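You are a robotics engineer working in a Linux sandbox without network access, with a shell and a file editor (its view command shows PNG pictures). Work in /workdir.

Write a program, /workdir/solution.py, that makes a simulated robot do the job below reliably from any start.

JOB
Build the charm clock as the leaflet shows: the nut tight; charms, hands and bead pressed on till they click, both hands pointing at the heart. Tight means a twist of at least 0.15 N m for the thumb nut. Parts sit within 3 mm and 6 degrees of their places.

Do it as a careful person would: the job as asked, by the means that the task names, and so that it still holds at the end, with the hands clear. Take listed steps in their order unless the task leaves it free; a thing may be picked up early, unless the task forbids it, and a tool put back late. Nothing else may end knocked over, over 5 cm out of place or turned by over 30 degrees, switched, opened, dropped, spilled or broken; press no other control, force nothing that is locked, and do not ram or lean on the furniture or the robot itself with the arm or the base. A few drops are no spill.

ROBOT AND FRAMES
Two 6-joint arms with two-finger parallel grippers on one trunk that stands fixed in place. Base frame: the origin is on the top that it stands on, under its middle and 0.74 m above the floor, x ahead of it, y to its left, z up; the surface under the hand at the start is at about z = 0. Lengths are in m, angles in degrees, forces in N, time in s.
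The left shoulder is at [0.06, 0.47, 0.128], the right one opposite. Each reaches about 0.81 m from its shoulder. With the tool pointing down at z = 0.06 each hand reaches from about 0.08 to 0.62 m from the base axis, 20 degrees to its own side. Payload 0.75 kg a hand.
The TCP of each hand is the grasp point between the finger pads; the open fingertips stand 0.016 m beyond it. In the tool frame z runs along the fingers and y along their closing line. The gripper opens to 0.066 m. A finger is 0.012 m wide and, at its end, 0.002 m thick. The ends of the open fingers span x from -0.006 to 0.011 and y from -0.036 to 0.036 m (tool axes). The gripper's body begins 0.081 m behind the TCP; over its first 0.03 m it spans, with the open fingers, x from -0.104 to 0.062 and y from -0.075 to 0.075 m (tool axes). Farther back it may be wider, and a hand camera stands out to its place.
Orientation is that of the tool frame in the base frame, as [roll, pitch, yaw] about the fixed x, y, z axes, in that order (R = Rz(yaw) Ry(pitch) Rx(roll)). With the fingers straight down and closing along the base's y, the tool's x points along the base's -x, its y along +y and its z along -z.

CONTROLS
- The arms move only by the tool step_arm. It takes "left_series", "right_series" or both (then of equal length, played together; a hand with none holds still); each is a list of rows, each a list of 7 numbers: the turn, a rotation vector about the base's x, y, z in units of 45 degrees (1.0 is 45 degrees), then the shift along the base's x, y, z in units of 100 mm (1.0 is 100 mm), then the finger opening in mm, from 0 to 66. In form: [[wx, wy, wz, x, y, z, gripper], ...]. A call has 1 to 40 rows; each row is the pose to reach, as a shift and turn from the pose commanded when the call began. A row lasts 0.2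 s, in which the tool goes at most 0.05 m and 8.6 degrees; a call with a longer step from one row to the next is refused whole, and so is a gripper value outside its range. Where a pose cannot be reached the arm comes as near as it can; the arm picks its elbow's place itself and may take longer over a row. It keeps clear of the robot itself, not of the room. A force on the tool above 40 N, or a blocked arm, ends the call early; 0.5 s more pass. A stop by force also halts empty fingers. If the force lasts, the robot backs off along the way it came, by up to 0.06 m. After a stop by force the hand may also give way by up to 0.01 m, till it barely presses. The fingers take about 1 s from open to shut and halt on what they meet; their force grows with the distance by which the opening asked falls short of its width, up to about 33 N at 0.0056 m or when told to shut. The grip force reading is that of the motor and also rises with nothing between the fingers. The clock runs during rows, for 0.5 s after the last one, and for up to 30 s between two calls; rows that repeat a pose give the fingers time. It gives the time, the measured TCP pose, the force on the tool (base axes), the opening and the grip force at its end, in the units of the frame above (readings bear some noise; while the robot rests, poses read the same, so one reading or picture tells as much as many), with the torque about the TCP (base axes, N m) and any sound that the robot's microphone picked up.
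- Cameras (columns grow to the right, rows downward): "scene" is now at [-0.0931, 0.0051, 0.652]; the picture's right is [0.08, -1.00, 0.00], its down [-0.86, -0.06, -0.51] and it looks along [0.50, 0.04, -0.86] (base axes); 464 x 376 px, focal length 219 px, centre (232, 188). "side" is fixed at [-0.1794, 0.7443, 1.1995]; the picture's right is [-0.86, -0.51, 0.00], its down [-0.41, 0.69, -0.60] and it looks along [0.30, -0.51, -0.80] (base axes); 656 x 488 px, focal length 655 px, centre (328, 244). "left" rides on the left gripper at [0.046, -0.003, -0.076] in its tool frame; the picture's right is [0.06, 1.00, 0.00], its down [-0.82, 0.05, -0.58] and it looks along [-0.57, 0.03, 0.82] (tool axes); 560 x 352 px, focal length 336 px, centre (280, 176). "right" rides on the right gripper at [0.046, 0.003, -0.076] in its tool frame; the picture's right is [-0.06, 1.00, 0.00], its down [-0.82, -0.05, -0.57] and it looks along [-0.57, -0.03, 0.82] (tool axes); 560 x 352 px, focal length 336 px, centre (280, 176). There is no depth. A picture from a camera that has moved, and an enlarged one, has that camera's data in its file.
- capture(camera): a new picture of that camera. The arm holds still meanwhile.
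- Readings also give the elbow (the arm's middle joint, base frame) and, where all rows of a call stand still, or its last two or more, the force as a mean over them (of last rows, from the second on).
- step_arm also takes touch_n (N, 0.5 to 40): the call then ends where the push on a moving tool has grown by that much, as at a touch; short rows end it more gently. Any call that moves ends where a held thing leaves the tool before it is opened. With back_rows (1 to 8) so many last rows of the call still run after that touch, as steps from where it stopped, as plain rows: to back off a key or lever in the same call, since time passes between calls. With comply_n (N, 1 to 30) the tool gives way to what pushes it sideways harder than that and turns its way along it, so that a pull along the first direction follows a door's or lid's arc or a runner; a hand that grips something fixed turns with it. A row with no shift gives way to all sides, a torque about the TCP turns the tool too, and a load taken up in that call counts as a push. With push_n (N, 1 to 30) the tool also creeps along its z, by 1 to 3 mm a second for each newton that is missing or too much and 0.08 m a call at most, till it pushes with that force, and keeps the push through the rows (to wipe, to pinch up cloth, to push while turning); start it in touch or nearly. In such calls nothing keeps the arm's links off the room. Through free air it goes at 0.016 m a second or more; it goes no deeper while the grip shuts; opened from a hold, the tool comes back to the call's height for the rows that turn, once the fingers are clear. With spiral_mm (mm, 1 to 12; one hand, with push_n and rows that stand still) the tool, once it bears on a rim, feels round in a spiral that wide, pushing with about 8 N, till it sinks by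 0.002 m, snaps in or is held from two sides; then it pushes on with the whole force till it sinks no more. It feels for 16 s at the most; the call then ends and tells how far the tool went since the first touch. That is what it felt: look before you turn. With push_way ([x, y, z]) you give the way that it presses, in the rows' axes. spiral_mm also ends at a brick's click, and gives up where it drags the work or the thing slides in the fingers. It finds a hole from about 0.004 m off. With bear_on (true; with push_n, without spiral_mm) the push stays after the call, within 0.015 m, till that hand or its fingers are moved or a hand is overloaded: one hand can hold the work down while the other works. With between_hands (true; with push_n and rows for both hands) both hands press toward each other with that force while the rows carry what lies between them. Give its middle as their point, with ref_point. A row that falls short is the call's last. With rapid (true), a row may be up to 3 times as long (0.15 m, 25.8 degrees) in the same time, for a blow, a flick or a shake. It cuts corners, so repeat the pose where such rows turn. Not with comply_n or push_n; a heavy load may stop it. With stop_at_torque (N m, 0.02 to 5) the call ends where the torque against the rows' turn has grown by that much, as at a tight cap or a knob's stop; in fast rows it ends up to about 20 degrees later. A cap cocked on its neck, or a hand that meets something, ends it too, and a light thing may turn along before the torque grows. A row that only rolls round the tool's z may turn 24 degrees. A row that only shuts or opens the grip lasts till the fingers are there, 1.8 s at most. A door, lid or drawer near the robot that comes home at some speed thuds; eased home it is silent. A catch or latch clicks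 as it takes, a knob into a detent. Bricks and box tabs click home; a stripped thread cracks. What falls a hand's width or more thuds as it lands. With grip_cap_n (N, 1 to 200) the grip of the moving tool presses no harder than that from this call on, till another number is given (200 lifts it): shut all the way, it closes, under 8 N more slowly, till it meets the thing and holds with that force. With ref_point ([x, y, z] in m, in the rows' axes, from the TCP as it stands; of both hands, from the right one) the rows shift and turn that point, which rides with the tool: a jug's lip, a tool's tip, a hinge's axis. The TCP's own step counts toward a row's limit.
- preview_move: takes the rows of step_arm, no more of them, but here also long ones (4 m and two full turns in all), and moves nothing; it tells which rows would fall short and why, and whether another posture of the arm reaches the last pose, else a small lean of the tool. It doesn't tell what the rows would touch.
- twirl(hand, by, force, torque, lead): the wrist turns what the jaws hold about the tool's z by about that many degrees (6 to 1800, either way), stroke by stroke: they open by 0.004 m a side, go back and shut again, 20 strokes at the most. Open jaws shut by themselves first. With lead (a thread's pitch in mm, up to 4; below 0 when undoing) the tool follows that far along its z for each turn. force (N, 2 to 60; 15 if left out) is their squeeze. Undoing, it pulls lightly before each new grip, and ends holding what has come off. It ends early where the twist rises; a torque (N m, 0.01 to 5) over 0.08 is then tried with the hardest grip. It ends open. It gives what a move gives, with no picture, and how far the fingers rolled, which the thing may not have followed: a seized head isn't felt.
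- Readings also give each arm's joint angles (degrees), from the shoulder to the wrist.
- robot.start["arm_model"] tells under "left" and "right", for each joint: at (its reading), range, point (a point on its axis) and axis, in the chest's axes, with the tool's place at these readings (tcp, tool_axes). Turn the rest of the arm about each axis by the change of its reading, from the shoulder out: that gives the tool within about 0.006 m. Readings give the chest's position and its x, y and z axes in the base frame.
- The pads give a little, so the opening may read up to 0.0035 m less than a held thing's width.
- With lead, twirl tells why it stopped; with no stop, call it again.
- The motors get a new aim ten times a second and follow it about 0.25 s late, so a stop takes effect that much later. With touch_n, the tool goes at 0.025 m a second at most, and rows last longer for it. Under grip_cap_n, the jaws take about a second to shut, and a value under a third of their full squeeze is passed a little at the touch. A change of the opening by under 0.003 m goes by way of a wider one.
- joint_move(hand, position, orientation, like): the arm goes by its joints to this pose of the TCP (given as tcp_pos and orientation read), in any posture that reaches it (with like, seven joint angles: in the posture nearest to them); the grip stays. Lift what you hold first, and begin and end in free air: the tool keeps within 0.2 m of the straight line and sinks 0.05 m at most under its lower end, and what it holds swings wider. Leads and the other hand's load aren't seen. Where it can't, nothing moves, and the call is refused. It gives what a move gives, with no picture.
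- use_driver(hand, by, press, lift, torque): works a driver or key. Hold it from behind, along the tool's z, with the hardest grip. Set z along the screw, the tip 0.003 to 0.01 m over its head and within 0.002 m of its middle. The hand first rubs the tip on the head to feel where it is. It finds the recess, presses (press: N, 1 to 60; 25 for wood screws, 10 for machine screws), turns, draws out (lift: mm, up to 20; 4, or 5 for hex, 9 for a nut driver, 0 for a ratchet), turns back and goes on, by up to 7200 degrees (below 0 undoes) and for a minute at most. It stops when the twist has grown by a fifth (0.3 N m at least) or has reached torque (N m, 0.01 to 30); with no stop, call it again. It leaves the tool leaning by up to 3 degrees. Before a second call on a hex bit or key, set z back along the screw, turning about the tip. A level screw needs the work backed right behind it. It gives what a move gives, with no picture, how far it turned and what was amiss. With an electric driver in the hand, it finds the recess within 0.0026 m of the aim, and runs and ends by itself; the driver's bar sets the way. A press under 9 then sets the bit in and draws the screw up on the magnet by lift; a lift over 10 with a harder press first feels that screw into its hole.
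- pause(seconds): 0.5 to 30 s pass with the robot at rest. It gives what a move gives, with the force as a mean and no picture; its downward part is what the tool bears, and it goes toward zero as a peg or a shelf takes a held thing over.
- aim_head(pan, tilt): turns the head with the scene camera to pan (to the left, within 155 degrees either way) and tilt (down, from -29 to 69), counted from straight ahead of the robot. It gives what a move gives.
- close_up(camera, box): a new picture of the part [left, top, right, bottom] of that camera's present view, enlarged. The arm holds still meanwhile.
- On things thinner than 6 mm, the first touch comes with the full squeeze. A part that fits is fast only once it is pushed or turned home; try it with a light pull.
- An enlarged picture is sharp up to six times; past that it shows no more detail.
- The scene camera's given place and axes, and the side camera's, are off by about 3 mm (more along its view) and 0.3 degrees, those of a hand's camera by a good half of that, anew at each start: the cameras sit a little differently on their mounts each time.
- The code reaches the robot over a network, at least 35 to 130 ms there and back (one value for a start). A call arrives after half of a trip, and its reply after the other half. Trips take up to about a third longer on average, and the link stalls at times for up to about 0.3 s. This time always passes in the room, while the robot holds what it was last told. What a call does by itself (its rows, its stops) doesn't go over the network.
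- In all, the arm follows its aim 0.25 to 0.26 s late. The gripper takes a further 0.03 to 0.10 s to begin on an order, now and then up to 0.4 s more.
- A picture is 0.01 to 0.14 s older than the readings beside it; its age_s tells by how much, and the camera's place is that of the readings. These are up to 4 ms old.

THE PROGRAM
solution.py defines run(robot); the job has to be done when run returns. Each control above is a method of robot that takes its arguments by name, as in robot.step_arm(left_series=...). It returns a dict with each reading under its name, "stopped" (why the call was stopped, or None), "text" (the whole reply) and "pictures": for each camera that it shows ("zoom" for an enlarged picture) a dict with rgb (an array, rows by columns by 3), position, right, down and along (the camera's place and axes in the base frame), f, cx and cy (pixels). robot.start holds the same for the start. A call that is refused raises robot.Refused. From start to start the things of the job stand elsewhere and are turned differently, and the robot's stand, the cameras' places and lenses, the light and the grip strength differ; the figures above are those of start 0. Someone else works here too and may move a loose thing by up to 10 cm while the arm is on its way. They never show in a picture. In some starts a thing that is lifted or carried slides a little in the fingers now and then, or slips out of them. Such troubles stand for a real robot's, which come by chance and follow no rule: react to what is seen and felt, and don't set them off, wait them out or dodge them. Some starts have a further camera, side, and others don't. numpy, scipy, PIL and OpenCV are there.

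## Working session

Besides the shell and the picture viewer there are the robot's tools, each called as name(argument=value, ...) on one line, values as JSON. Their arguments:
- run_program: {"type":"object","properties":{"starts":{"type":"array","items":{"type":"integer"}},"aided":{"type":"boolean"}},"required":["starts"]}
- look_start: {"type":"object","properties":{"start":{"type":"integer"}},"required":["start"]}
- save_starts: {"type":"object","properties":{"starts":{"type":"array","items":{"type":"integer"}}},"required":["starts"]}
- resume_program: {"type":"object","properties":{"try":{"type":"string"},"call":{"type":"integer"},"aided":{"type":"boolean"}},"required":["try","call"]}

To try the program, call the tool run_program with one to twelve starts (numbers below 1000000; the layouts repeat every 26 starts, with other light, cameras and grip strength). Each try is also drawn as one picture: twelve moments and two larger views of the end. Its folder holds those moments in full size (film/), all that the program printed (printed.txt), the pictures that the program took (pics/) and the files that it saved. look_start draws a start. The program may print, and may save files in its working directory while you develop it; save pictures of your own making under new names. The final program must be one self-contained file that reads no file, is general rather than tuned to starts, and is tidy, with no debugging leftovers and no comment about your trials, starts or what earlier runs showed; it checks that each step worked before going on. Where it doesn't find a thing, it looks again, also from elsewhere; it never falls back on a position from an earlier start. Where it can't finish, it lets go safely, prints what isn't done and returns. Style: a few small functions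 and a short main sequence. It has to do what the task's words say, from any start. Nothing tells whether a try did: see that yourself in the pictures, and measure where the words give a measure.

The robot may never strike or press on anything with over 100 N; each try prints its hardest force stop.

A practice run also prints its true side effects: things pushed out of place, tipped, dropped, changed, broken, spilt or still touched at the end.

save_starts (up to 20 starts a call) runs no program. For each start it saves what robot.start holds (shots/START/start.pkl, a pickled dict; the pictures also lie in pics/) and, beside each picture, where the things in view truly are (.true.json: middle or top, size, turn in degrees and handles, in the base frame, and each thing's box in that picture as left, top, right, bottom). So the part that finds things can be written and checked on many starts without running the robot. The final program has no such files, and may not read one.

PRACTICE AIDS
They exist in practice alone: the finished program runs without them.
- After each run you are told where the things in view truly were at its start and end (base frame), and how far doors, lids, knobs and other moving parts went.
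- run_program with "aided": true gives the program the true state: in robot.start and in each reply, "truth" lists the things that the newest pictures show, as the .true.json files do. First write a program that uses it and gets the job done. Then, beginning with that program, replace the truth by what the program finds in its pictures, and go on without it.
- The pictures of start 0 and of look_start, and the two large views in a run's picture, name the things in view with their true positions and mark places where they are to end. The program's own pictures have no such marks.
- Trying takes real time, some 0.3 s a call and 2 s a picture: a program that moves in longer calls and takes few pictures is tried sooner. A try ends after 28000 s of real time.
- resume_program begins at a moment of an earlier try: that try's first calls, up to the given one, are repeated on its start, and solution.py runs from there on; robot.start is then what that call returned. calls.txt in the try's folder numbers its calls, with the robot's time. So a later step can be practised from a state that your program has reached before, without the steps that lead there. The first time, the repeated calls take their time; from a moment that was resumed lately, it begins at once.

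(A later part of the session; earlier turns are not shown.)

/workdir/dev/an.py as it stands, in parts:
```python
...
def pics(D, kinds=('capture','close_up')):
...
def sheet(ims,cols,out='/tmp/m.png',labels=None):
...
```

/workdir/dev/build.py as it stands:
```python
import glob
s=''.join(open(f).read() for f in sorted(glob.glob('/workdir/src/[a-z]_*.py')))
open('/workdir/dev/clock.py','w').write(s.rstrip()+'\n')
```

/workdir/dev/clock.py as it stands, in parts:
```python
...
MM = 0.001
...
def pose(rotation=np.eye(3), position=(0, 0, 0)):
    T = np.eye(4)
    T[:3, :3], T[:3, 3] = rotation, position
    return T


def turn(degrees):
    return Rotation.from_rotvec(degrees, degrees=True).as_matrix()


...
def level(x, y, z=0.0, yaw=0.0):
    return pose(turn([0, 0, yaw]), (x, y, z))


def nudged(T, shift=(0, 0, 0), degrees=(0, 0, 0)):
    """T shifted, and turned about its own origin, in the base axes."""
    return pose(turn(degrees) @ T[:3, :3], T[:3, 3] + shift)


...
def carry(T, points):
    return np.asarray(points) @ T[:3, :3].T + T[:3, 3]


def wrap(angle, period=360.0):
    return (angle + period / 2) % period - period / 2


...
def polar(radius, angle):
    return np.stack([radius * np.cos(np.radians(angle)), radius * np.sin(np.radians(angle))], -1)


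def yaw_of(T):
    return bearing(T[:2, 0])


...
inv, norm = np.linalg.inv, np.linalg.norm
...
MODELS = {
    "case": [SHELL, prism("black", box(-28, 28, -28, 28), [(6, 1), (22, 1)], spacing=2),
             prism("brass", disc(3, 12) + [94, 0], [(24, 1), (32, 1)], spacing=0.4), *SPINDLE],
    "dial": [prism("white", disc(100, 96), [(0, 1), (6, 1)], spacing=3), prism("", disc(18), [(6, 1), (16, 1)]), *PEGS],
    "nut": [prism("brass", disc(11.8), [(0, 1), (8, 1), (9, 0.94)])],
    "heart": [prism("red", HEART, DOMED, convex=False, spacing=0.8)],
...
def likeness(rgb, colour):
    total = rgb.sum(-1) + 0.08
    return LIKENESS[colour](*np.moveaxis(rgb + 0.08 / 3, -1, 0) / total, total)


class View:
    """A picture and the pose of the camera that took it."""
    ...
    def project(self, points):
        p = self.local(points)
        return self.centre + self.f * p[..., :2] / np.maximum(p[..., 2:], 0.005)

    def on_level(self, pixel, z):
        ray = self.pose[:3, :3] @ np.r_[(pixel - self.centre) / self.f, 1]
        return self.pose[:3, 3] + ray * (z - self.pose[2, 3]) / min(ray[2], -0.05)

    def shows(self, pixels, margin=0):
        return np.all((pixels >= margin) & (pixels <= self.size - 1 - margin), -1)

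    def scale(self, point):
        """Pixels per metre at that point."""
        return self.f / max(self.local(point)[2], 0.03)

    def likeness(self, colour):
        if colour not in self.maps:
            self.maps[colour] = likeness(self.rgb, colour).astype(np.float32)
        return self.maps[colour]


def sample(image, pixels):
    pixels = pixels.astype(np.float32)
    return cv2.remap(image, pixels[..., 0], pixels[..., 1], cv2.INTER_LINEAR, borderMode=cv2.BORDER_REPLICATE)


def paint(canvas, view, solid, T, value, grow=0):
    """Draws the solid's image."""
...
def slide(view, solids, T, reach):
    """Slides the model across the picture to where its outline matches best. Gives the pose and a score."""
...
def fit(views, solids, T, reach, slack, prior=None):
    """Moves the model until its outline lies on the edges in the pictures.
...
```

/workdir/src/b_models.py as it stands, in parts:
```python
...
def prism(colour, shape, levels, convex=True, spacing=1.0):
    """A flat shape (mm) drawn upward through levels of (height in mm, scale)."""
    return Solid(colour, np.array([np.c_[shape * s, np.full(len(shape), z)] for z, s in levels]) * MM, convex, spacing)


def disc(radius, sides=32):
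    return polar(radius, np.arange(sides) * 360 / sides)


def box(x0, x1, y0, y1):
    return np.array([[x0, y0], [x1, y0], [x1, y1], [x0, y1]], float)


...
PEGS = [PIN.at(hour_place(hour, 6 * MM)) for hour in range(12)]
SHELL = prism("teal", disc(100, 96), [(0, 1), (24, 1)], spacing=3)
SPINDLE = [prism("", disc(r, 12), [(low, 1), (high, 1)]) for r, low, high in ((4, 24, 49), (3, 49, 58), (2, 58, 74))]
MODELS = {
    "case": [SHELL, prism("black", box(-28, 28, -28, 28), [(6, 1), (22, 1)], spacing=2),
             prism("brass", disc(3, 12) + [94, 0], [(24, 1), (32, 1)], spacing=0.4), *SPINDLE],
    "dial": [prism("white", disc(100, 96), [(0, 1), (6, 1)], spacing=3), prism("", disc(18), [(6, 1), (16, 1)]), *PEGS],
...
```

View /tmp/m.png

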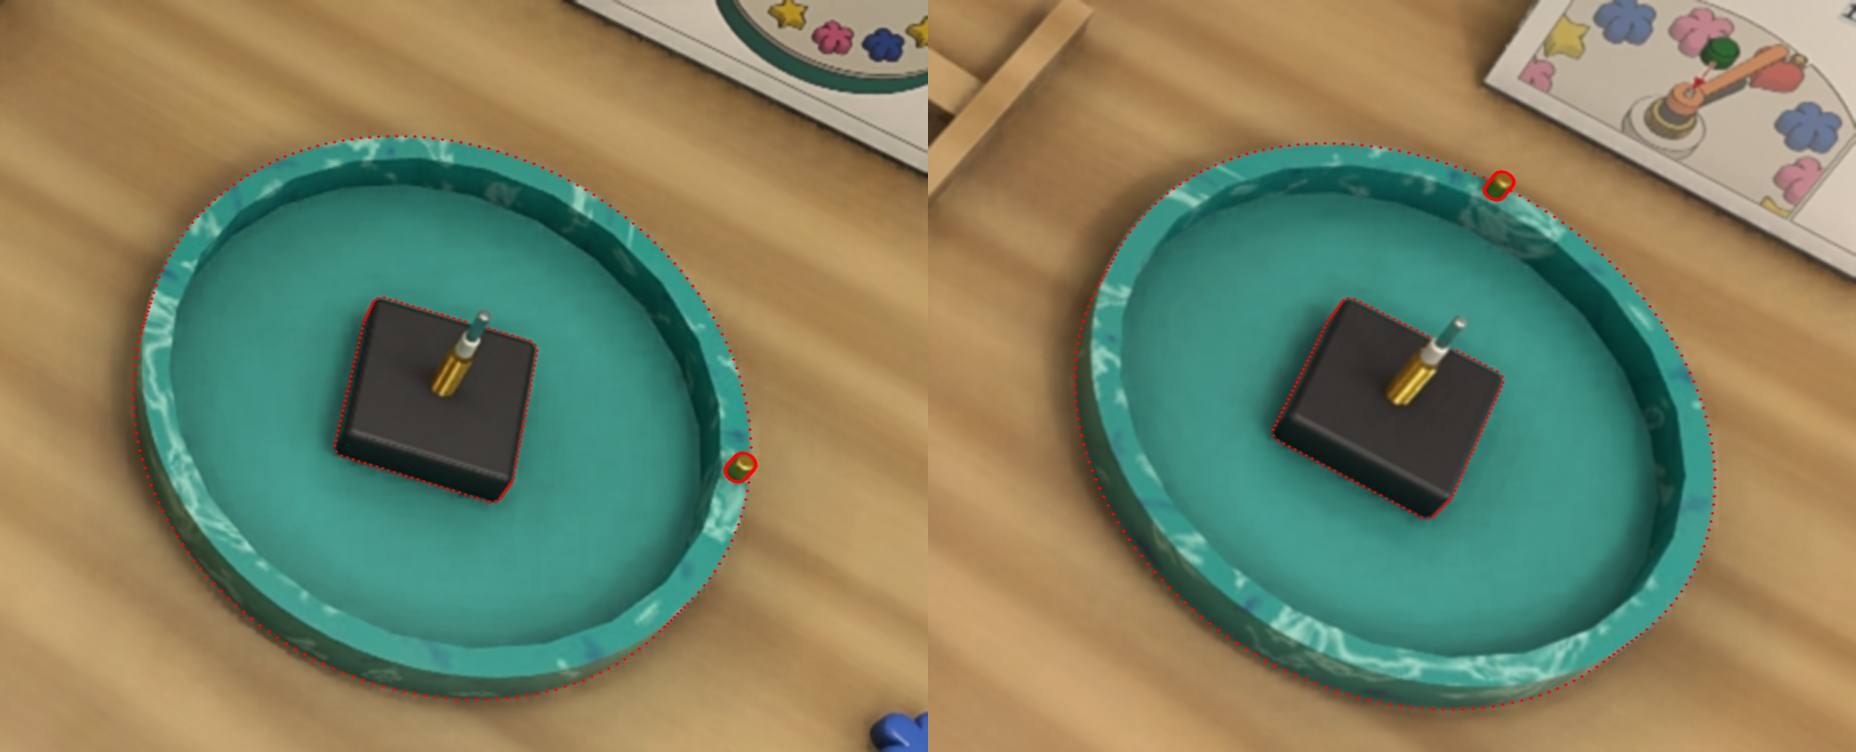

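```bash
cd /workdir && cat > /tmp/c7.py <<'E'
import sys; sys.path.insert(0,'/workdir/dev')
from an import *
from clock import *
import colorsys
K={'thumb nut':['nut'],'star charm':['star'],'heart charm':['heart'],'flower charm':['blue flower','pink flower'],'hour hand':['hour hand'],'minute hand':['minute hand'],'centre bead':['bead']}
st={}
for D in sorted(glob.glob('/workdir/runs/017_*')):
    P=pics(D)
    for c in P[1:4]+P[7:10]:
        v=View(c)
        st.setdefault('wood',[]).append(np.median(v.rgb.reshape(-1,3),0))
        for t in c['truth']:
            if t['name'] not in K: continue
            up=t['yaw']+(0 if 'flower' in t['name'] or 'star' in t['name'] else 90)
            T=level(*t['centre'][:2],0,up)
            if 'hand' in t['name']: T=T@level(-.019 if 'hour' in t['name'] else -.031,0)
            if not v.shows(v.project(T[:3,3]),25): continue
            best=max([(*slide(v,MODELS[k],T,0.012)[::-1],k) for k in K[t['name']]],key=lambda x:x[0])
            if best[0]<0.3: print('weak',D[-2:],t['name'],best[0]); continue
            m=np.zeros(v.size[::-1],np.uint8)
            for s in MODELS[best[2]]: paint(m,v,s,best[1],1)
            m=cv2.erode(m,np.ones((3,3)))
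            st.setdefault(best[2],[]).append(np.median(v.rgb[m>0],0))
for k,L in st.items():
    L=np.array(L); H=np.array([colorsys.rgb_to_hsv(*c) for c in L]); H[:,0]=wrap(H[:,0]*360) if k!='blue flower' else H[:,0]*360
    print(k,len(L),'hue',np.percentile(H[:,0],[0,50,100]).round(0),'sat',np.percentile(H[:,1],[0,50,100]).round(2),'val',np.percentile(H[:,2],[0,50,100]).round(2))
E
python3 /tmp/c7.py
```

```text
wood 60 hue [32. 36. 51.] sat [0.23 0.4  0.46] val [0.51 0.72 0.97]
nut 20 hue [37. 39. 43.] sat [0.7  0.77 0.81] val [0.44 0.54 0.91]
hour hand 15 hue [-146.   15.   34.] sat [0.02 0.07 0.12] val [0.21 0.25 0.31]
blue flower 96 hue [218. 221. 227.] sat [0.45 0.61 0.65] val [0.57 0.75 0.92]
star 69 hue [47. 51. 59.] sat [0.4  0.65 0.75] val [0.72 0.93 0.99]
pink flower 82 hue [-44. -22. -15.] sat [0.22 0.39 0.47] val [0.74 0.94 0.99]
heart 19 hue [3. 5. 7.] sat [0.51 0.67 0.73] val [0.7  0.84 0.95]
bead 4 hue [117. 117. 120.] sat [0.47 0.49 0.5 ] val [0.59 0.59 0.66]
minute hand 3 hue [23. 25. 26.] sat [0.71 0.74 0.75] val [0.92 0.93 0.96]
```

```bash
cd /workdir && cat > src/d_finding.py <<'E'


# ---------------------------------------------------------------- finding the parts

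# For each kind: the colour and radius that it shows, its height, and the turn after which it looks the same.
LOOKS = {
    "case": ("teal", 100, 24, 360), "dial": ("white", 100, 16, 360), "nut": ("brass", 12, 9, 0),
    "heart": ("red", 12, 12, 360), "star": ("yellow", 11, 12, 72),
    "blue flower": ("blue", 14, 12, 72), "pink flower": ("pink", 14, 12, 72),
    "hour hand": ("black", 8, 9, 360), "minute hand": ("orange", 8, 9, 360), "bead": ("green", 8, 12, 0),
}
HUES = {"red": (-10, 14), "orange": (12, 34), "brass": (30, 60), "yellow": (44, 75),
        "green": (80, 150), "blue": (200, 250), "pink": (-65, -9)}
ON_TABLE = [0.02, 0.02, 0.004, 1, 1, 20]


def contrast(view, colour, inside, outside):
    """How clearly each inner point has more of the colour than its outer one; 0 where that isn't seen."""
    inside, outside = view.project(inside), view.project(outside)
    image, flat = view.likeness(colour), (-1, inside.shape[-2], 2)
    fall = sample(image, inside.reshape(flat)) - sample(image, outside.reshape(flat))
    return np.clip(fall.reshape(inside.shape[:-1]), -0.3, 1) * view.shows(inside) * view.shows(outside)


def round_patches(view, kind, z, most):
    """The places at height z where a patch of that kind's colour and size stands out."""
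    colour, radius, height, _ = LOOKS[kind]
    step = max(2.0, radius * MM * view.scale(view.on_level(view.size / 2, z)) / 8)
    pixels = np.stack(np.meshgrid(*(np.arange(0, n, min(step, 4)) for n in view.size)), -1)
    middles = view.on_level(pixels, z + height * MM / 2)
    score = np.zeros(pixels.shape[:2], np.float32)
    for way in np.c_[disc(MM, 12), np.zeros(12)]:
        score += contrast(view, colour, middles + way * max(0.55 * radius, radius - 14),
                          middles + way * (radius + 4 + min(height, radius) * 0.4)) / 12
    score = cv2.GaussianBlur(score, (0, 0), 1) * (norm(middles[..., :2] - [0.25, 0], axis=-1) < 0.8)
    peaks = (score == cv2.dilate(score, np.ones((11, 11)))) & (score > 0.3)
    return [level(x, y, z) for x, y, _ in middles[peaks][np.argsort(-score[peaks])][:most]]


def has_colour(view, kind, T):
    colour, mask = LOOKS[kind][0], np.zeros(view.size[::-1], np.uint8)
    for solid in MODELS[kind]:
        paint(mask, view, solid, T, 1)
    if not mask.any():
        return False
    hue, strength, _ = cv2.cvtColor(np.median(view.rgb[mask > 0], 0)[None, None], cv2.COLOR_RGB2HSV)[0, 0]
    if colour not in HUES:
        return strength < 0.35
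    low, high = HUES[colour]
    return (hue - low) % 360 < high - low and strength > (0.5 if kind == "nut" else 0.15)


def identify(view, kind, T, reach=0.003):
    """Tries that kind's model at T, turned every way. Gives the best pose and how well it matches."""
    solids, period = MODELS[kind], LOOKS[kind][3]
    yaws = np.arange(0, max(period, 1), 18 if period == 72 else 30)
    if "hand" in kind:
        yaws, line = np.arange(0, 360, 2), np.linspace(0.014, 0.042, 8)[:, None] * [1, 0, 0] + [0, 0, 0.002]
        middle, *sides = (np.array([carry(nudged(T, degrees=(0, 0, a)), line + [0, y, 0]) for a in yaws])
                          for y in (0, 0.009, -0.009))
        yaws = [yaws[np.minimum(*(contrast(view, solids[0].colour, middle, s) for s in sides)).sum(1).argmax()]]
    T, _ = max((slide(view, solids, nudged(T, degrees=(0, 0, a)), reach) for a in yaws), key=lambda found: found[1])
    T, share = fit([view], solids, T, 0.002, ON_TABLE, level(*T[:2, 3], T[2, 3], yaw_of(T)))
    return T, share * min(1, slide(view, solids, T, 0.0001)[1] / 0.8) * has_colour(view, kind, T)


def spot(view, kind, z=0.0):
    """The small parts of that kind that lie at height z in the picture, with their scores."""
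    found = [identify(view, kind, T) for T in round_patches(view, kind, z, 8)
             if "hand" in kind or has_colour(view, kind, T)]
    return [(T, score) for T, score in found if score > 0.45]


def find_case(view, T):
    """The case near T, turned by where its pin stands."""
    T = fit([view], [SHELL], slide(view, [SHELL], T, 0.02)[0], 0.005, [0.02, 0.02, 0.004, 0.2, 0.2, 1])[0]
    yaws = np.arange(0, 360, 0.5)
    pin, *sides = (carry(T, np.c_[polar(95 * MM, yaws + a), np.full(720, 25 * MM)])[None] for a in (0, 4, -4))
    T = nudged(T, degrees=(0, 0, yaws[sum(contrast(view, "brass", pin, side) for side in sides).argmax()]))
    return fit([view], MODELS["case"], T, 0.003, [0.02, 0.02, 0.004, 0.2, 0.2, 5])


def find_dial(view, T):
    """The dial near T, turned by its pegs, its notch and the two figures of its twelve."""
    plate, slack = MODELS["dial"][:1], [0.02, 0.02, 0.01, 6, 6, 5]
    T = fit([view], plate, slide(view, plate, T, 0.02)[0], 0.012, slack)[0]
    T, _ = max((slide(view, PEGS, nudged(T, degrees=(0, 0, a)), 0.003) for a in range(0, 30, 3)), key=lambda f: f[1])
    T, share = fit([view], MODELS["dial"], T, 0.004, slack)

    def darkness(hour, x, y):
        points = np.stack(np.meshgrid(np.linspace(*x, 12), np.linspace(*y, 12), 6), -1)[:, :, 0] * MM
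        return -sample(view.likeness("white"), view.project(carry(T @ level(0, 0, 0, -30 * hour), points))).mean()

    hour = max(range(12), key=lambda h: darkness(h, (92, 97), (-3, 3)) - darkness(h, (84, 88), (-3, 3))
               + 3 * darkness(h, (38, 50), (-9, 9)) + sum(darkness(h + k, (38, 50), (-4, 4)) for k in (3, 6, 9)))
    return T @ level(0, 0, 0, -30 * hour), share


def find_leaflet(views):
    """The middle of the leaflet's foot; its x axis points to the leaflet's back."""
    y, z = np.linspace(-0.2, 0.2, 21), np.linspace(0.01, 0.1, 6)
    inside = np.vstack([np.c_[0 * y + 0.003, y, 0 * y + 0.005], *(np.c_[z * LEAN, 0 * z + s, z] for s in (0.204, -0.204))])
    outside = np.vstack([np.c_[0 * y - 0.008, y, 0 * y], *(np.c_[z * LEAN, 0 * z + s, z] for s in (0.222, -0.222))])
    places = np.stack(np.meshgrid(np.arange(0.3, 0.75, 0.004), np.arange(-0.35, 0.35, 0.008), 0), -1).reshape(-1, 1, 3)
    best = (0.3, None)
    for yaw in np.arange(-40, 41, 2):
        R = turn([0, 0, yaw]).T
        score = np.max([contrast(v, "white", places + inside @ R, places + outside @ R) for v in views], 0).mean(1)
        best = max(best, (score.max(), level(*places[score.argmax(), 0], yaw)), key=lambda found: found[0])
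    return best[1]


LEAN = np.tan(np.radians(30))
E
python3 - <<'E'
import re
s=open('/workdir/src/c_vision.py').read()
s=s.replace('''    def on_level(self, pixel, z):
        ray = self.pose[:3, :3] @ np.r_[(pixel - self.centre) / self.f, 1]
        return self.pose[:3, 3] + ray * (z - self.pose[2, 3]) / min(ray[2], -0.05)
''','''    def on_level(self, pixels, z):
        rays = (pixels - self.centre) / self.f @ self.pose[:3, :2].T + self.pose[:3, 2]
        return self.pose[:3, 3] + rays * (z - self.pose[2, 3]) / np.minimum(rays[..., 2:], -0.05)
''')
open('/workdir/src/c_vision.py','w').write(s)
s=open('/workdir/src/b_models.py').read()
s=s.replace('''SHELL = prism("teal", disc(100, 96), [(0, 1), (24, 1)], spacing=3)''','''SHELL = prism("teal", disc(99.85, 96), [(0.4, 1), (23.6, 1)], spacing=3)''')
s=s.replace('''prism("black", box(-28, 28, -28, 28), [(6, 1), (22, 1)], spacing=2),
             prism("brass", disc(3, 12) + [94, 0], [(24, 1), (32, 1)], spacing=0.4), *SPINDLE],''','''prism("black", BOX, [(6.4, 1), (21.6, 1)], spacing=2),
             prism("brass", disc(3.4, 12) + [95.1, 0], [(24, 1), (32, 1)], spacing=0.4), *SPINDLE],''')
s=s.replace('MODELS = {','BOX = polar(37.9, np.add.outer([45, 135, 225, 315], [-2, 2]).ravel())\nMODELS = {')
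open('/workdir/src/b_models.py','w').write(s)
E
python3 dev/build.py; cat > /tmp/c8.py <<'E'
import sys,time; sys.path.insert(0,'/workdir/dev')
from an import *
from clock import *
K={'thumb nut':['nut'],'star charm':['star'],'heart charm':['heart'],'flower charm':['blue flower','pink flower'],'hour hand':['hour hand'],'minute hand':['minute hand'],'centre bead':['bead']}
for D in sorted(glob.glob('/workdir/runs/017_*')):
    P=pics(D); t0=time.time()
    V=[View(P[0]),View(P[6])]
    L=find_leaflet(V); t1=time.time()
    print(D[-2:],'leaflet',L[:2,3],yaw_of(L).round(), round(t1-t0,1))
    for kind,f,i,name in (('case',find_case,4,'clock case'),('dial',find_dial,5,'clock dial')):
        t=[t for t in P[0]['truth'] if t['name']==name][0]
        c=round_patches(V[0],kind,0.004 if kind=='dial' else 0,3)
        T,sh=f(View(P[i]),c[0]); print('  ',kind,len(c),((c[0][:2,3]-t['centre'][:2])*1000).round(),((T[:2,3]-t['centre'][:2])*1000).round(),wrap(yaw_of(T)-90-t['yaw']).round(1),round(sh,2))
    tr={}
    for c in P:
        for t in c['truth']:
            if t['name'] in K: tr[(t['name'],*t['centre'])]=t
    good={};bad=[]
    t0=time.time()
    for c in P[1:4]+P[7:10]:
        v=View(c)
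        for kind in sum(K.values(),[]):
            for T,sc in spot(v,kind):
                p=carry(T,[{'hour hand':.019,'minute hand':.031}.get(kind,0),0,0])
                m=[k for k,t in tr.items() if kind in K[t['name']] and norm(p[:2]-t['centre'][:2])<0.018]
                if m:
                    t=tr[m[0]]; per=LOOKS[kind][3]; e=wrap(yaw_of(T)-t['yaw']-(90 if per==360 else 0),per) if per else 0
                    good[m[0]]=max(good.get(m[0],(0,0)),(round(sc,2),round(e)))
                else: bad.append((kind,p[:2].round(2).tolist(),round(sc,2)))
    print('   t',round(time.time()-t0,1),'n',len(good),'worst',sorted([(float(v[0]),v[1],k[0]) for k,v in good.items()])[:3],'yaw',max(abs(v[1]) for v in good.values()),'missed',[k for k in tr if k not in good])
    print('   bad',[(a,b,float(c)) for a,b,c in bad])
E
timeout 560 python3 /tmp/c8.py
```

```text
53 leaflet [ 0.48 -0.03] -2.0 8.2
   case 3 [2. 5.] [3. 6.] 0.5 0.97
   dial 3 [-7.  5.] [1. 7.] 0.8 0.97
   t 14.2 n 13 worst [(0.76, 0, 'star charm'), (0.77, 1, 'flower charm'), (0.85, -1, 'star charm')] yaw 2 missed [('flower charm', 0.374, -0.313, 0.006)]
   bad [('heart', [0.67, 0.6], 0.61), ('heart', [0.7, 0.54], 0.68), ('heart', [0.58, 0.54], 0.62), ('hour hand', [0.64, 0.65], 0.73), ('hour hand', [0.22, 0.64], 0.54), ('hour hand', [0.17, 0.64], 0.52), ('heart', [0.58, 0.53], 0.58), ('hour hand', [0.61, 0.08], 0.45), ('hour hand', [0.75, 0.11], 0.45), ('bead', [0.37, -0.14], 1.0), ('bead', [0.6, 0.08], 1.0), ('minute hand', [0.04, 0.27], 0.91), ('minute hand', [0.04, 0.26], 0.57), ('nut', [0.38, -0.19], 0.61), ('nut', [0.89, -0.11], 0.9), ('bead', [0.37, -0.15], 0.98), ('bead', [0.6, 0.09], 1.0), ('nut', [0.38, -0.19], 0.54), ('blue flower', [0.17, -0.69], 0.97), ('bead', [0.37, -0.15], 0.96), ('bead',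 [0.52, -0.45], 0.57), ('bead', [0.51, -0.63], 0.7), ('nut', [0.29, -0.19], 0.52), ('nut', [0.38, -0.19], 0.57), ('bead', [0.37, -0.15], 1.0)]
54 leaflet [ 0.5  -0.23] -4.0 7.7
   case 3 [  8. -10.] [ 0. -2.] 0.3 0.85
   dial 3 [ 9. -2.] [ 0. -3.] 0.7 0.97
   t 14.0 n 12 worst [(0.76, -1, 'star charm'), (0.8, -1, 'star charm'), (0.87, 0, 'flower charm')] yaw 1 missed [('star charm', 0.222, -0.184, 0.006), ('flower charm', 0.38, -0.463, 0.006)]
   bad [('heart', [0.73, 0.49], 0.74), ('heart', [0.76, 0.42], 0.69), ('heart', [0.64, 0.43], 0.62), ('hour hand', [0.19, 0.54], 0.49), ('hour hand', [0.38, 0.54], 0.49), ('hour hand', [0.35, 0.54], 0.54), ('heart', [0.64, 0.43], 0.6), ('hour hand', [0.57, -0.07], 0.57), ('hour hand', [0.22, 0.54], 0.47), ('nut', [0.23, -0.33], 0.51), ('nut', [0.23, -0.19], 0.53), ('nut', [0.11, -0.23], 0.46), ('hour hand', [0.64, -0.14], 0.46), ('hour hand', [0.4, -0.36], 0.51), ('hour hand', [0.81, -0.16], 0.48), ('bead', [0.41, -0.34], 0.95), ('bead', [0.63, -0.13], 1.0), ('nut', [0.23, -0.33], 0.52), ('nut', [0.92, -0.4], 0.96), ('hour hand', [0.67, -0.54], 0.52), ('bead', [0.41, -0.34], 0.94), ('bead', [0.56, -0.74], 0.72), ('nut', [0.23, -0.33], 0.55), ('nut', [0.23, -0.19], 0.53), ('nut', [0.11, -0.24], 0.48), ('bead', [0.41, -0.34], 0.95)]
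55 leaflet [ 0.468 -0.062] -4.0 8.2
   case 3 [ 0. -1.] [1. 0.] 0.1 0.96
   dial 3 [2. 2.] [-0. -1.] -0.3 0.98
   t 12.2 n 12 worst [(0.71, 0, 'star charm'), (0.76, 1, 'star charm'), (0.78, -1, 'star charm')] yaw 2 missed [('flower charm', 0.254, -0.367, 0.006), ('flower charm', 0.299, -0.331, 0.006)]
   bad [('heart', [0.7, 0.48], 0.57), ('heart', [0.67, 0.54], 0.66), ('heart', [0.58, 0.48], 0.6), ('blue flower', [0.59, 0.37], 0.48), ('blue flower', [0.68, 0.41], 0.45), ('heart', [0.58, 0.48], 0.63), ('blue flower', [0.59, 0.37], 0.45), ('hour hand', [0.61, 0.05], 0.46), ('bead', [0.6, 0.05], 1.0), ('hour hand', [0.12, 0.01], 0.47), ('minute hand', [0.16, 0.34], 0.94), ('minute hand', [0.16, 0.34], 0.55), ('nut', [0.24, -0.31], 0.55), ('nut', [0.32, -0.25], 0.49), ('nut', [0.19, -0.26], 0.53), ('nut', [0.87, -0.15], 0.85), ('hour hand', [0.59, 0.08], 0.58), ('bead', [0.34, -0.17], 0.95), ('bead', [0.6, 0.06], 1.0), ('nut', [0.24, -0.31], 0.5), ('nut', [0.32, -0.25], 0.52), ('heart', [0.95, -0.38], 0.99), ('hour hand', [0.61, -0.49], 0.6), ('minute hand', [0.5, -0.54], 0.72), ('minute hand', [0.51, -0.57], 0.63), ('bead', [0.34, -0.17], 0.99), ('nut', [0.24, -0.31], 0.51), ('nut', [0.32, -0.25], 0.49), ('hour hand', [0.19, -0.02], 0.46), ('bead', [0.34, -0.17], 1.0)]
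57 leaflet [ 0.528 -0.038] -4.0 7.5
   case 3 [ 6. -1.] [-0.  2.] -0.1 0.85
   dial 3 [10.  6.] [-1.  1.] 0.1 0.98
   t 14.2 n 15 worst [(0.47, 1, 'star charm'), (0.68, 1, 'heart charm'), (0.74, 0, 'star charm')] yaw 2 missed []
   bad [('heart', [0.81, 0.48], 0.82), ('heart', [0.78, 0.54], 0.79), ('heart', [0.68, 0.48], 0.61), ('blue flower', [0.82, 0.35], 0.65), ('hour hand', [0.22, 0.28], 0.46), ('hour hand', [0.74, 0.59], 0.74), ('hour hand', [0.68, 0.07], 0.49), ('hour hand', [0.85, 0.06], 0.58), ('bead', [0.67, 0.07], 1.0), ('hour hand', [0.17, 0.59], 0.51), ('hour hand', [0.17, 0.59], 0.54), ('nut', [0.43, -0.26], 0.62), ('nut', [0.33, -0.34], 0.52), ('nut', [0.43, -0.26], 0.68), ('nut', [0.33, -0.35], 0.52), ('blue flower', [0.25, -0.73], 0.52), ('hour hand', [0.71, -0.49], 0.61), ('minute hand', [0.61, -0.55], 0.59), ('nut', [0.43, -0.26], 0.66), ('nut', [0.33, -0.34], 0.54)]
60 leaflet [ 0.576 -0.094] -2.0 8.5
   case 3 [ 1. -0.] [1. 1.] 0.2 0.87
   dial 3 [4. 2.] [-0.  1.] 0.4 0.97
   t 16.0 n 12 worst [(0.74, 1, 'star charm'), (0.8, -1, 'star charm'), (0.9, 0, 'thumb nut')] yaw 2 missed [('star charm', 0.292, -0.272, 0.006), ('flower charm', 0.387, -0.387, 0.006)]
   bad [('heart', [0.81, 0.48], 0.8), ('heart', [0.68, 0.48], 0.57), ('heart', [0.78, 0.54], 0.55), ('blue flower', [0.79, 0.41], 0.45), ('blue flower', [0.7, 0.37], 0.47), ('hour hand', [0.63, 0.73], 0.64), ('hour hand', [0.74, 0.59], 0.74), ('blue flower', [0.69, 0.37], 0.57), ('blue flower', [0.9, 0.01], 0.83), ('bead', [0.71, 0.01], 1.0), ('hour hand', [0.17, 0.59], 0.51), ('hour hand', [0.19, 0.59], 0.5), ('nut', [0.29, -0.27], 0.58), ('nut', [0.5, -0.17], 0.61), ('hour hand', [0.7, 0.04], 0.53), ('bead', [0.47, -0.24], 1.0), ('bead', [0.71, 0.03], 1.0), ('nut', [0.29, -0.27], 0.55), ('nut', [0.5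, -0.17], 0.65), ('blue flower', [0.25, -0.73], 0.51), ('hour hand', [0.72, -0.49], 0.49), ('minute hand', [0.61, -0.55], 0.65), ('bead', [0.47, -0.24], 1.0), ('bead', [0.6, -0.68], 0.57), ('nut', [0.29, -0.27], 0.55), ('nut', [0.5, -0.17], 0.71), ('minute hand', [0.41, -0.37], 0.85), ('bead', [0.47, -0.24], 1.0)]
61 leaflet [ 0.564 -0.206] 0.0 9.3
   case 3 [ 14. -11.] [ 5. -6.] 69.3 0.56
   dial 3 [  7. -12.] [ 6. -6.] -0.4 0.99
   t 14.9 n 12 worst [(0.87, -1, 'flower charm'), (0.95, 1, 'flower charm'), (0.96, 1, 'flower charm')] yaw 2 missed [('star charm', 0.321, -0.323, 0.006), ('star charm', 0.508, -0.285, 0.006)]
   bad [('heart', [0.8, 0.54], 0.78), ('heart', [0.83, 0.47], 0.68), ('heart', [0.7, 0.48], 0.53), ('blue flower', [0.71, 0.36], 0.51), ('hour hand', [0.2, 0.58], 0.48), ('hour hand', [0.2, 0.58], 0.49), ('bead', [0.5, -0.07], 1.0), ('hour hand', [0.2, 0.58], 0.49), ('hour hand', [0.18, 0.58], 0.49), ('hour hand', [0.17, 0.58], 0.45), ('nut', [0.32, -0.33], 0.6), ('nut', [0.51, -0.29], 0.73), ('star', [0.61, -0.52], 0.49), ('hour hand', [0.85, -0.09], 0.47), ('bead', [0.49, -0.07], 1.0), ('bead', [0.69, -0.1], 1.0), ('nut', [0.32, -0.33], 0.63), ('nut', [0.51, -0.3], 0.76), ('blue flower', [0.26, -0.75], 0.45), ('hour hand', [0.72, -0.5], 0.57), ('hour hand', [0.79, -0.3], 0.76), ('minute hand', [0.61, -0.56], 0.64), ('bead', [0.6, -0.7], 0.65), ('nut', [0.32, -0.33], 0.63), ('hour hand', [0.25, -0.06], 0.56), ('hour hand', [0.25, -0.07], 0.53), ('hour hand', [0.25, -0.08], 0.54)]
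64 leaflet [ 0.52  -0.062] 0.0 8.0
   case 3 [7. 2.] [2. 1.] 0.4 0.92
   dial 3 [-1.  2.] [3. 0.] -0.2 0.95
   t 13.7 n 14 worst [(0.75, 0, 'flower charm'), (0.81, -1, 'star charm'), (0.92, -1, 'star charm')] yaw 1 missed []
   bad [('heart', [0.76, 0.53], 0.65), ('heart', [0.72, 0.59], 0.63), ('heart', [0.64, 0.53], 0.61), ('hour hand', [0.22, 0.64], 0.48), ('hour hand', [0.23, 0.64], 0.52), ('nut', [0.43, -0.13], 0.53), ('hour hand', [0.8, 0.07], 0.46), ('bead', [0.64, 0.05], 1.0), ('nut', [0.26, -0.29], 0.51), ('nut', [0.43, -0.13], 0.6), ('nut', [0.16, -0.21], 0.49), ('hour hand', [0.63, 0.07], 0.78), ('bead', [0.64, 0.06], 1.0), ('nut', [0.43, -0.13], 0.66), ('nut', [0.26, -0.29], 0.51), ('nut', [0.43, -0.13], 0.68), ('nut', [0.16, -0.21], 0.51)]
66 leaflet [ 0.468 -0.094] -2.0 8.9
   case 3 [ 6. -4.] [-0. -7.] -0.4 0.85
   dial 3 [ -1. -13.] [ 2. -7.] 0.1 0.93
   t 17.2 n 13 worst [(0.68, 0, 'star charm'), (0.75, -1, 'flower charm'), (0.76, 0, 'star charm')] yaw 1 missed [('flower charm', 0.442, -0.35, 0.006)]
   bad [('heart', [0.65, 0.51], 0.61), ('heart', [0.58, 0.46], 0.64), ('heart', [0.69, 0.46], 0.62), ('blue flower', [0.66, 0.39], 0.46), ('blue flower', [0.21, 0.78], 0.64), ('hour hand', [0.18, 0.57], 0.55), ('hour hand', [0.27, 0.57], 0.56), ('hour hand', [0.21, 0.57], 0.55), ('hour hand', [0.24, 0.57], 0.56), ('heart', [0.58, 0.46], 0.62), ('hour hand', [0.74, 0.02], 0.45), ('hour hand', [0.52, 0.03], 0.47), ('hour hand', [0.53, 0.07], 0.49), ('bead', [0.59, 0.01], 1.0), ('hour hand', [0.22, 0.57], 0.56), ('hour hand', [0.19, 0.57], 0.54), ('hour hand', [0.16, 0.01], 0.48), ('nut', [0.3, -0.23], 0.65), ('nut', [0.16, -0.25], 0.47), ('hour hand', [0.75, 0.02], 0.49), ('bead', [0.39, -0.15], 1.0), ('bead', [0.59, 0.02], 1.0), ('bead', [0.49, -0.5], 0.68), ('nut',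 [0.3, -0.23], 0.64), ('nut', [0.96, -0.37], 1.0), ('star', [0.96, -0.37], 0.76), ('hour hand', [0.6, -0.49], 0.57), ('bead', [0.39, -0.15], 0.98), ('bead', [0.49, -0.5], 0.56), ('bead', [0.49, -0.68], 0.7), ('nut', [0.3, -0.23], 0.63), ('nut', [0.16, -0.25], 0.5), ('hour hand', [0.16, -0.01], 0.54), ('bead', [0.39, -0.15], 0.95)]
72 leaflet [ 0.576 -0.094] 0.0 7.7
   case 3 [8. 3.] [2. 5.] -0.0 0.88
   dial 3 [9. 5.] [0. 5.] 0.5 0.95
   t 11.3 n 14 worst [(0.7, -1, 'flower charm'), (0.81, -1, 'star charm'), (0.82, 0, 'star charm')] yaw 2 missed []
   bad [('heart', [0.79, 0.55], 0.77), ('heart', [0.81, 0.49], 0.64), ('heart', [0.69, 0.49], 0.63), ('blue flower', [0.7, 0.38], 0.48), ('hour hand', [0.17, 0.6], 0.55), ('hour hand', [0.28, 0.6], 0.53), ('hour hand', [0.26, 0.6], 0.53), ('hour hand', [0.44, 0.6], 0.61), ('hour hand', [0.75, 0.6], 0.69), ('blue flower', [0.89, 0.01], 0.55), ('bead', [0.71, 0.02], 1.0), ('hour hand', [0.17, 0.6], 0.55), ('hour hand', [0.17, 0.6], 0.57), ('nut', [0.41, -0.27], 0.77), ('nut', [0.34, -0.33], 0.6), ('nut', [0.19, -0.19], 0.49), ('bead', [0.47, -0.23], 1.0), ('bead', [0.71, 0.03], 1.0), ('nut', [0.34, -0.33], 0.65), ('nut', [0.41, -0.27], 0.69), ('bead', [0.47, -0.23], 0.97), ('bead', [0.62, -0.69], 0.73), ('nut', [0.34, -0.33], 0.6), ('nut', [0.41, -0.27], 0.77), ('bead', [0.47, -0.23], 0.99)]
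75 leaflet [ 0.576 -0.094] -2.0 6.7
   case 3 [7. 6.] [1. 1.] 157.3 0.61
   dial 3 [-3. -2.] [-1.  1.] -0.2 0.99
   t 11.1 n 14 worst [(0.8, 0, 'star charm'), (0.81, 0, 'star charm'), (0.82, -2, 'flower charm')] yaw 2 missed []
   bad [('heart', [0.81, 0.48], 0.76), ('heart', [0.78, 0.54], 0.75), ('heart', [0.68, 0.48], 0.61), ('blue flower', [0.79, 0.42], 0.49), ('blue flower', [0.69, 0.37], 0.48), ('blue flower', [0.69, 0.37], 0.54), ('hour hand', [0.87, 0.04], 0.46), ('bead', [0.71, 0.02], 1.0), ('hour hand', [0.16, 0.59], 0.5), ('hour hand', [0.17, 0.59], 0.51), ('nut', [0.48, -0.28], 0.89), ('nut', [0.31, -0.35], 0.59), ('nut', [0.26, -0.25], 0.5), ('hour hand', [0.7, 0.05], 0.6), ('bead', [0.49, -0.17], 0.96), ('bead', [0.71, 0.03], 1.0), ('bead', [0.6, -0.5], 0.66), ('nut', [0.31, -0.35], 0.62), ('nut', [0.48, -0.28], 0.9), ('nut', [0.26, -0.25], 0.52), ('heart', [0.33, -0.74], 0.46), ('heart', [0.36, -0.72], 0.45), ('hour hand', [0.72, -0.49], 0.58), ('hour hand', [0.64, -0.5], 0.54), ('bead', [0.49, -0.17], 0.99), ('bead', [0.6, -0.5], 0.7), ('bead', [0.6, -0.68], 0.61), ('nut', [0.31, -0.35], 0.62), ('nut', [0.26, -0.25], 0.56), ('blue flower', [0.03, -0.03], 0.52), ('bead', [0.49, -0.17], 1.0)]
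```

```bash
cd /workdir && cat > /tmp/c9.py <<'E'
import sys,time; sys.path.insert(0,'/workdir/dev')
from an import *
from clock import *
ims=[];lab=[]
for s,kind,p in [(53,'pink flower',(.374,-.313)),(54,'star',(.222,-.184)),(54,'pink flower',(.38,-.463)),(55,'pink flower',(.254,-.367)),(60,'star',(.292,-.272)),(61,'star',(.321,-.323)),(61,'star',(.508,-.285)),(66,'pink flower',(.442,-.35))]:
    P=pics(f'/workdir/runs/017_start{s}')
    for c in P[7:9]:
        v=View(c); u=v.project([*p,0.006])
        if v.shows(u,20):
            im=cv2.getRectSubPix(c['rgb'],(60,60),tuple(u)); L=cv2.getRectSubPix(v.likeness(LOOKS[kind][0]),(60,60),tuple(u))
            g=np.clip((L+1)*80,0,255).astype(np.uint8)
            ims.append(cv2.resize(np.hstack([im,np.dstack([g]*3)]),None,fx=3.5,fy=3.5,interpolation=cv2.INTER_CUBIC)); 
            C=[T for T in round_patches(v,kind,0,8) if norm(T[:2,3]-p)<0.02]
            print(s,kind,len(C),[(has_colour(v,kind,T),identify(v,kind,T)[1]) for T in C],L[30,30],np.median(L)); lab.append(s); break
sheet(ims,4,labels=lab)
E
python3 /tmp/c9.py
```

```text
53 pink flower 1 [(np.False_, np.float64(0.9459459459459459))] 1.0049512 -2.0375004
54 star 1 [(np.False_, np.float64(0.7394898540335274))] 1.1110222 0.13614386
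54 pink flower 1 [(np.False_, np.float64(0.0))] 0.96165186 -1.9476694
55 pink flower 1 [(np.False_, np.float64(0.8926174496644296))] 0.8659973 -1.9293578
60 star 1 [(np.False_, np.float64(0.8471337579617835))] 1.2941977 0.14794573
61 star 1 [(np.False_, np.float64(0.812797014449918))] 0.81080294 0.14326108
61 star 1 [(np.False_, np.float64(0.8719512195121951))] 0.84417444 0.1563104
66 pink flower 1 [(np.False_, np.float64(0.954248366013072))] 0.6132648 -2.0298367
```

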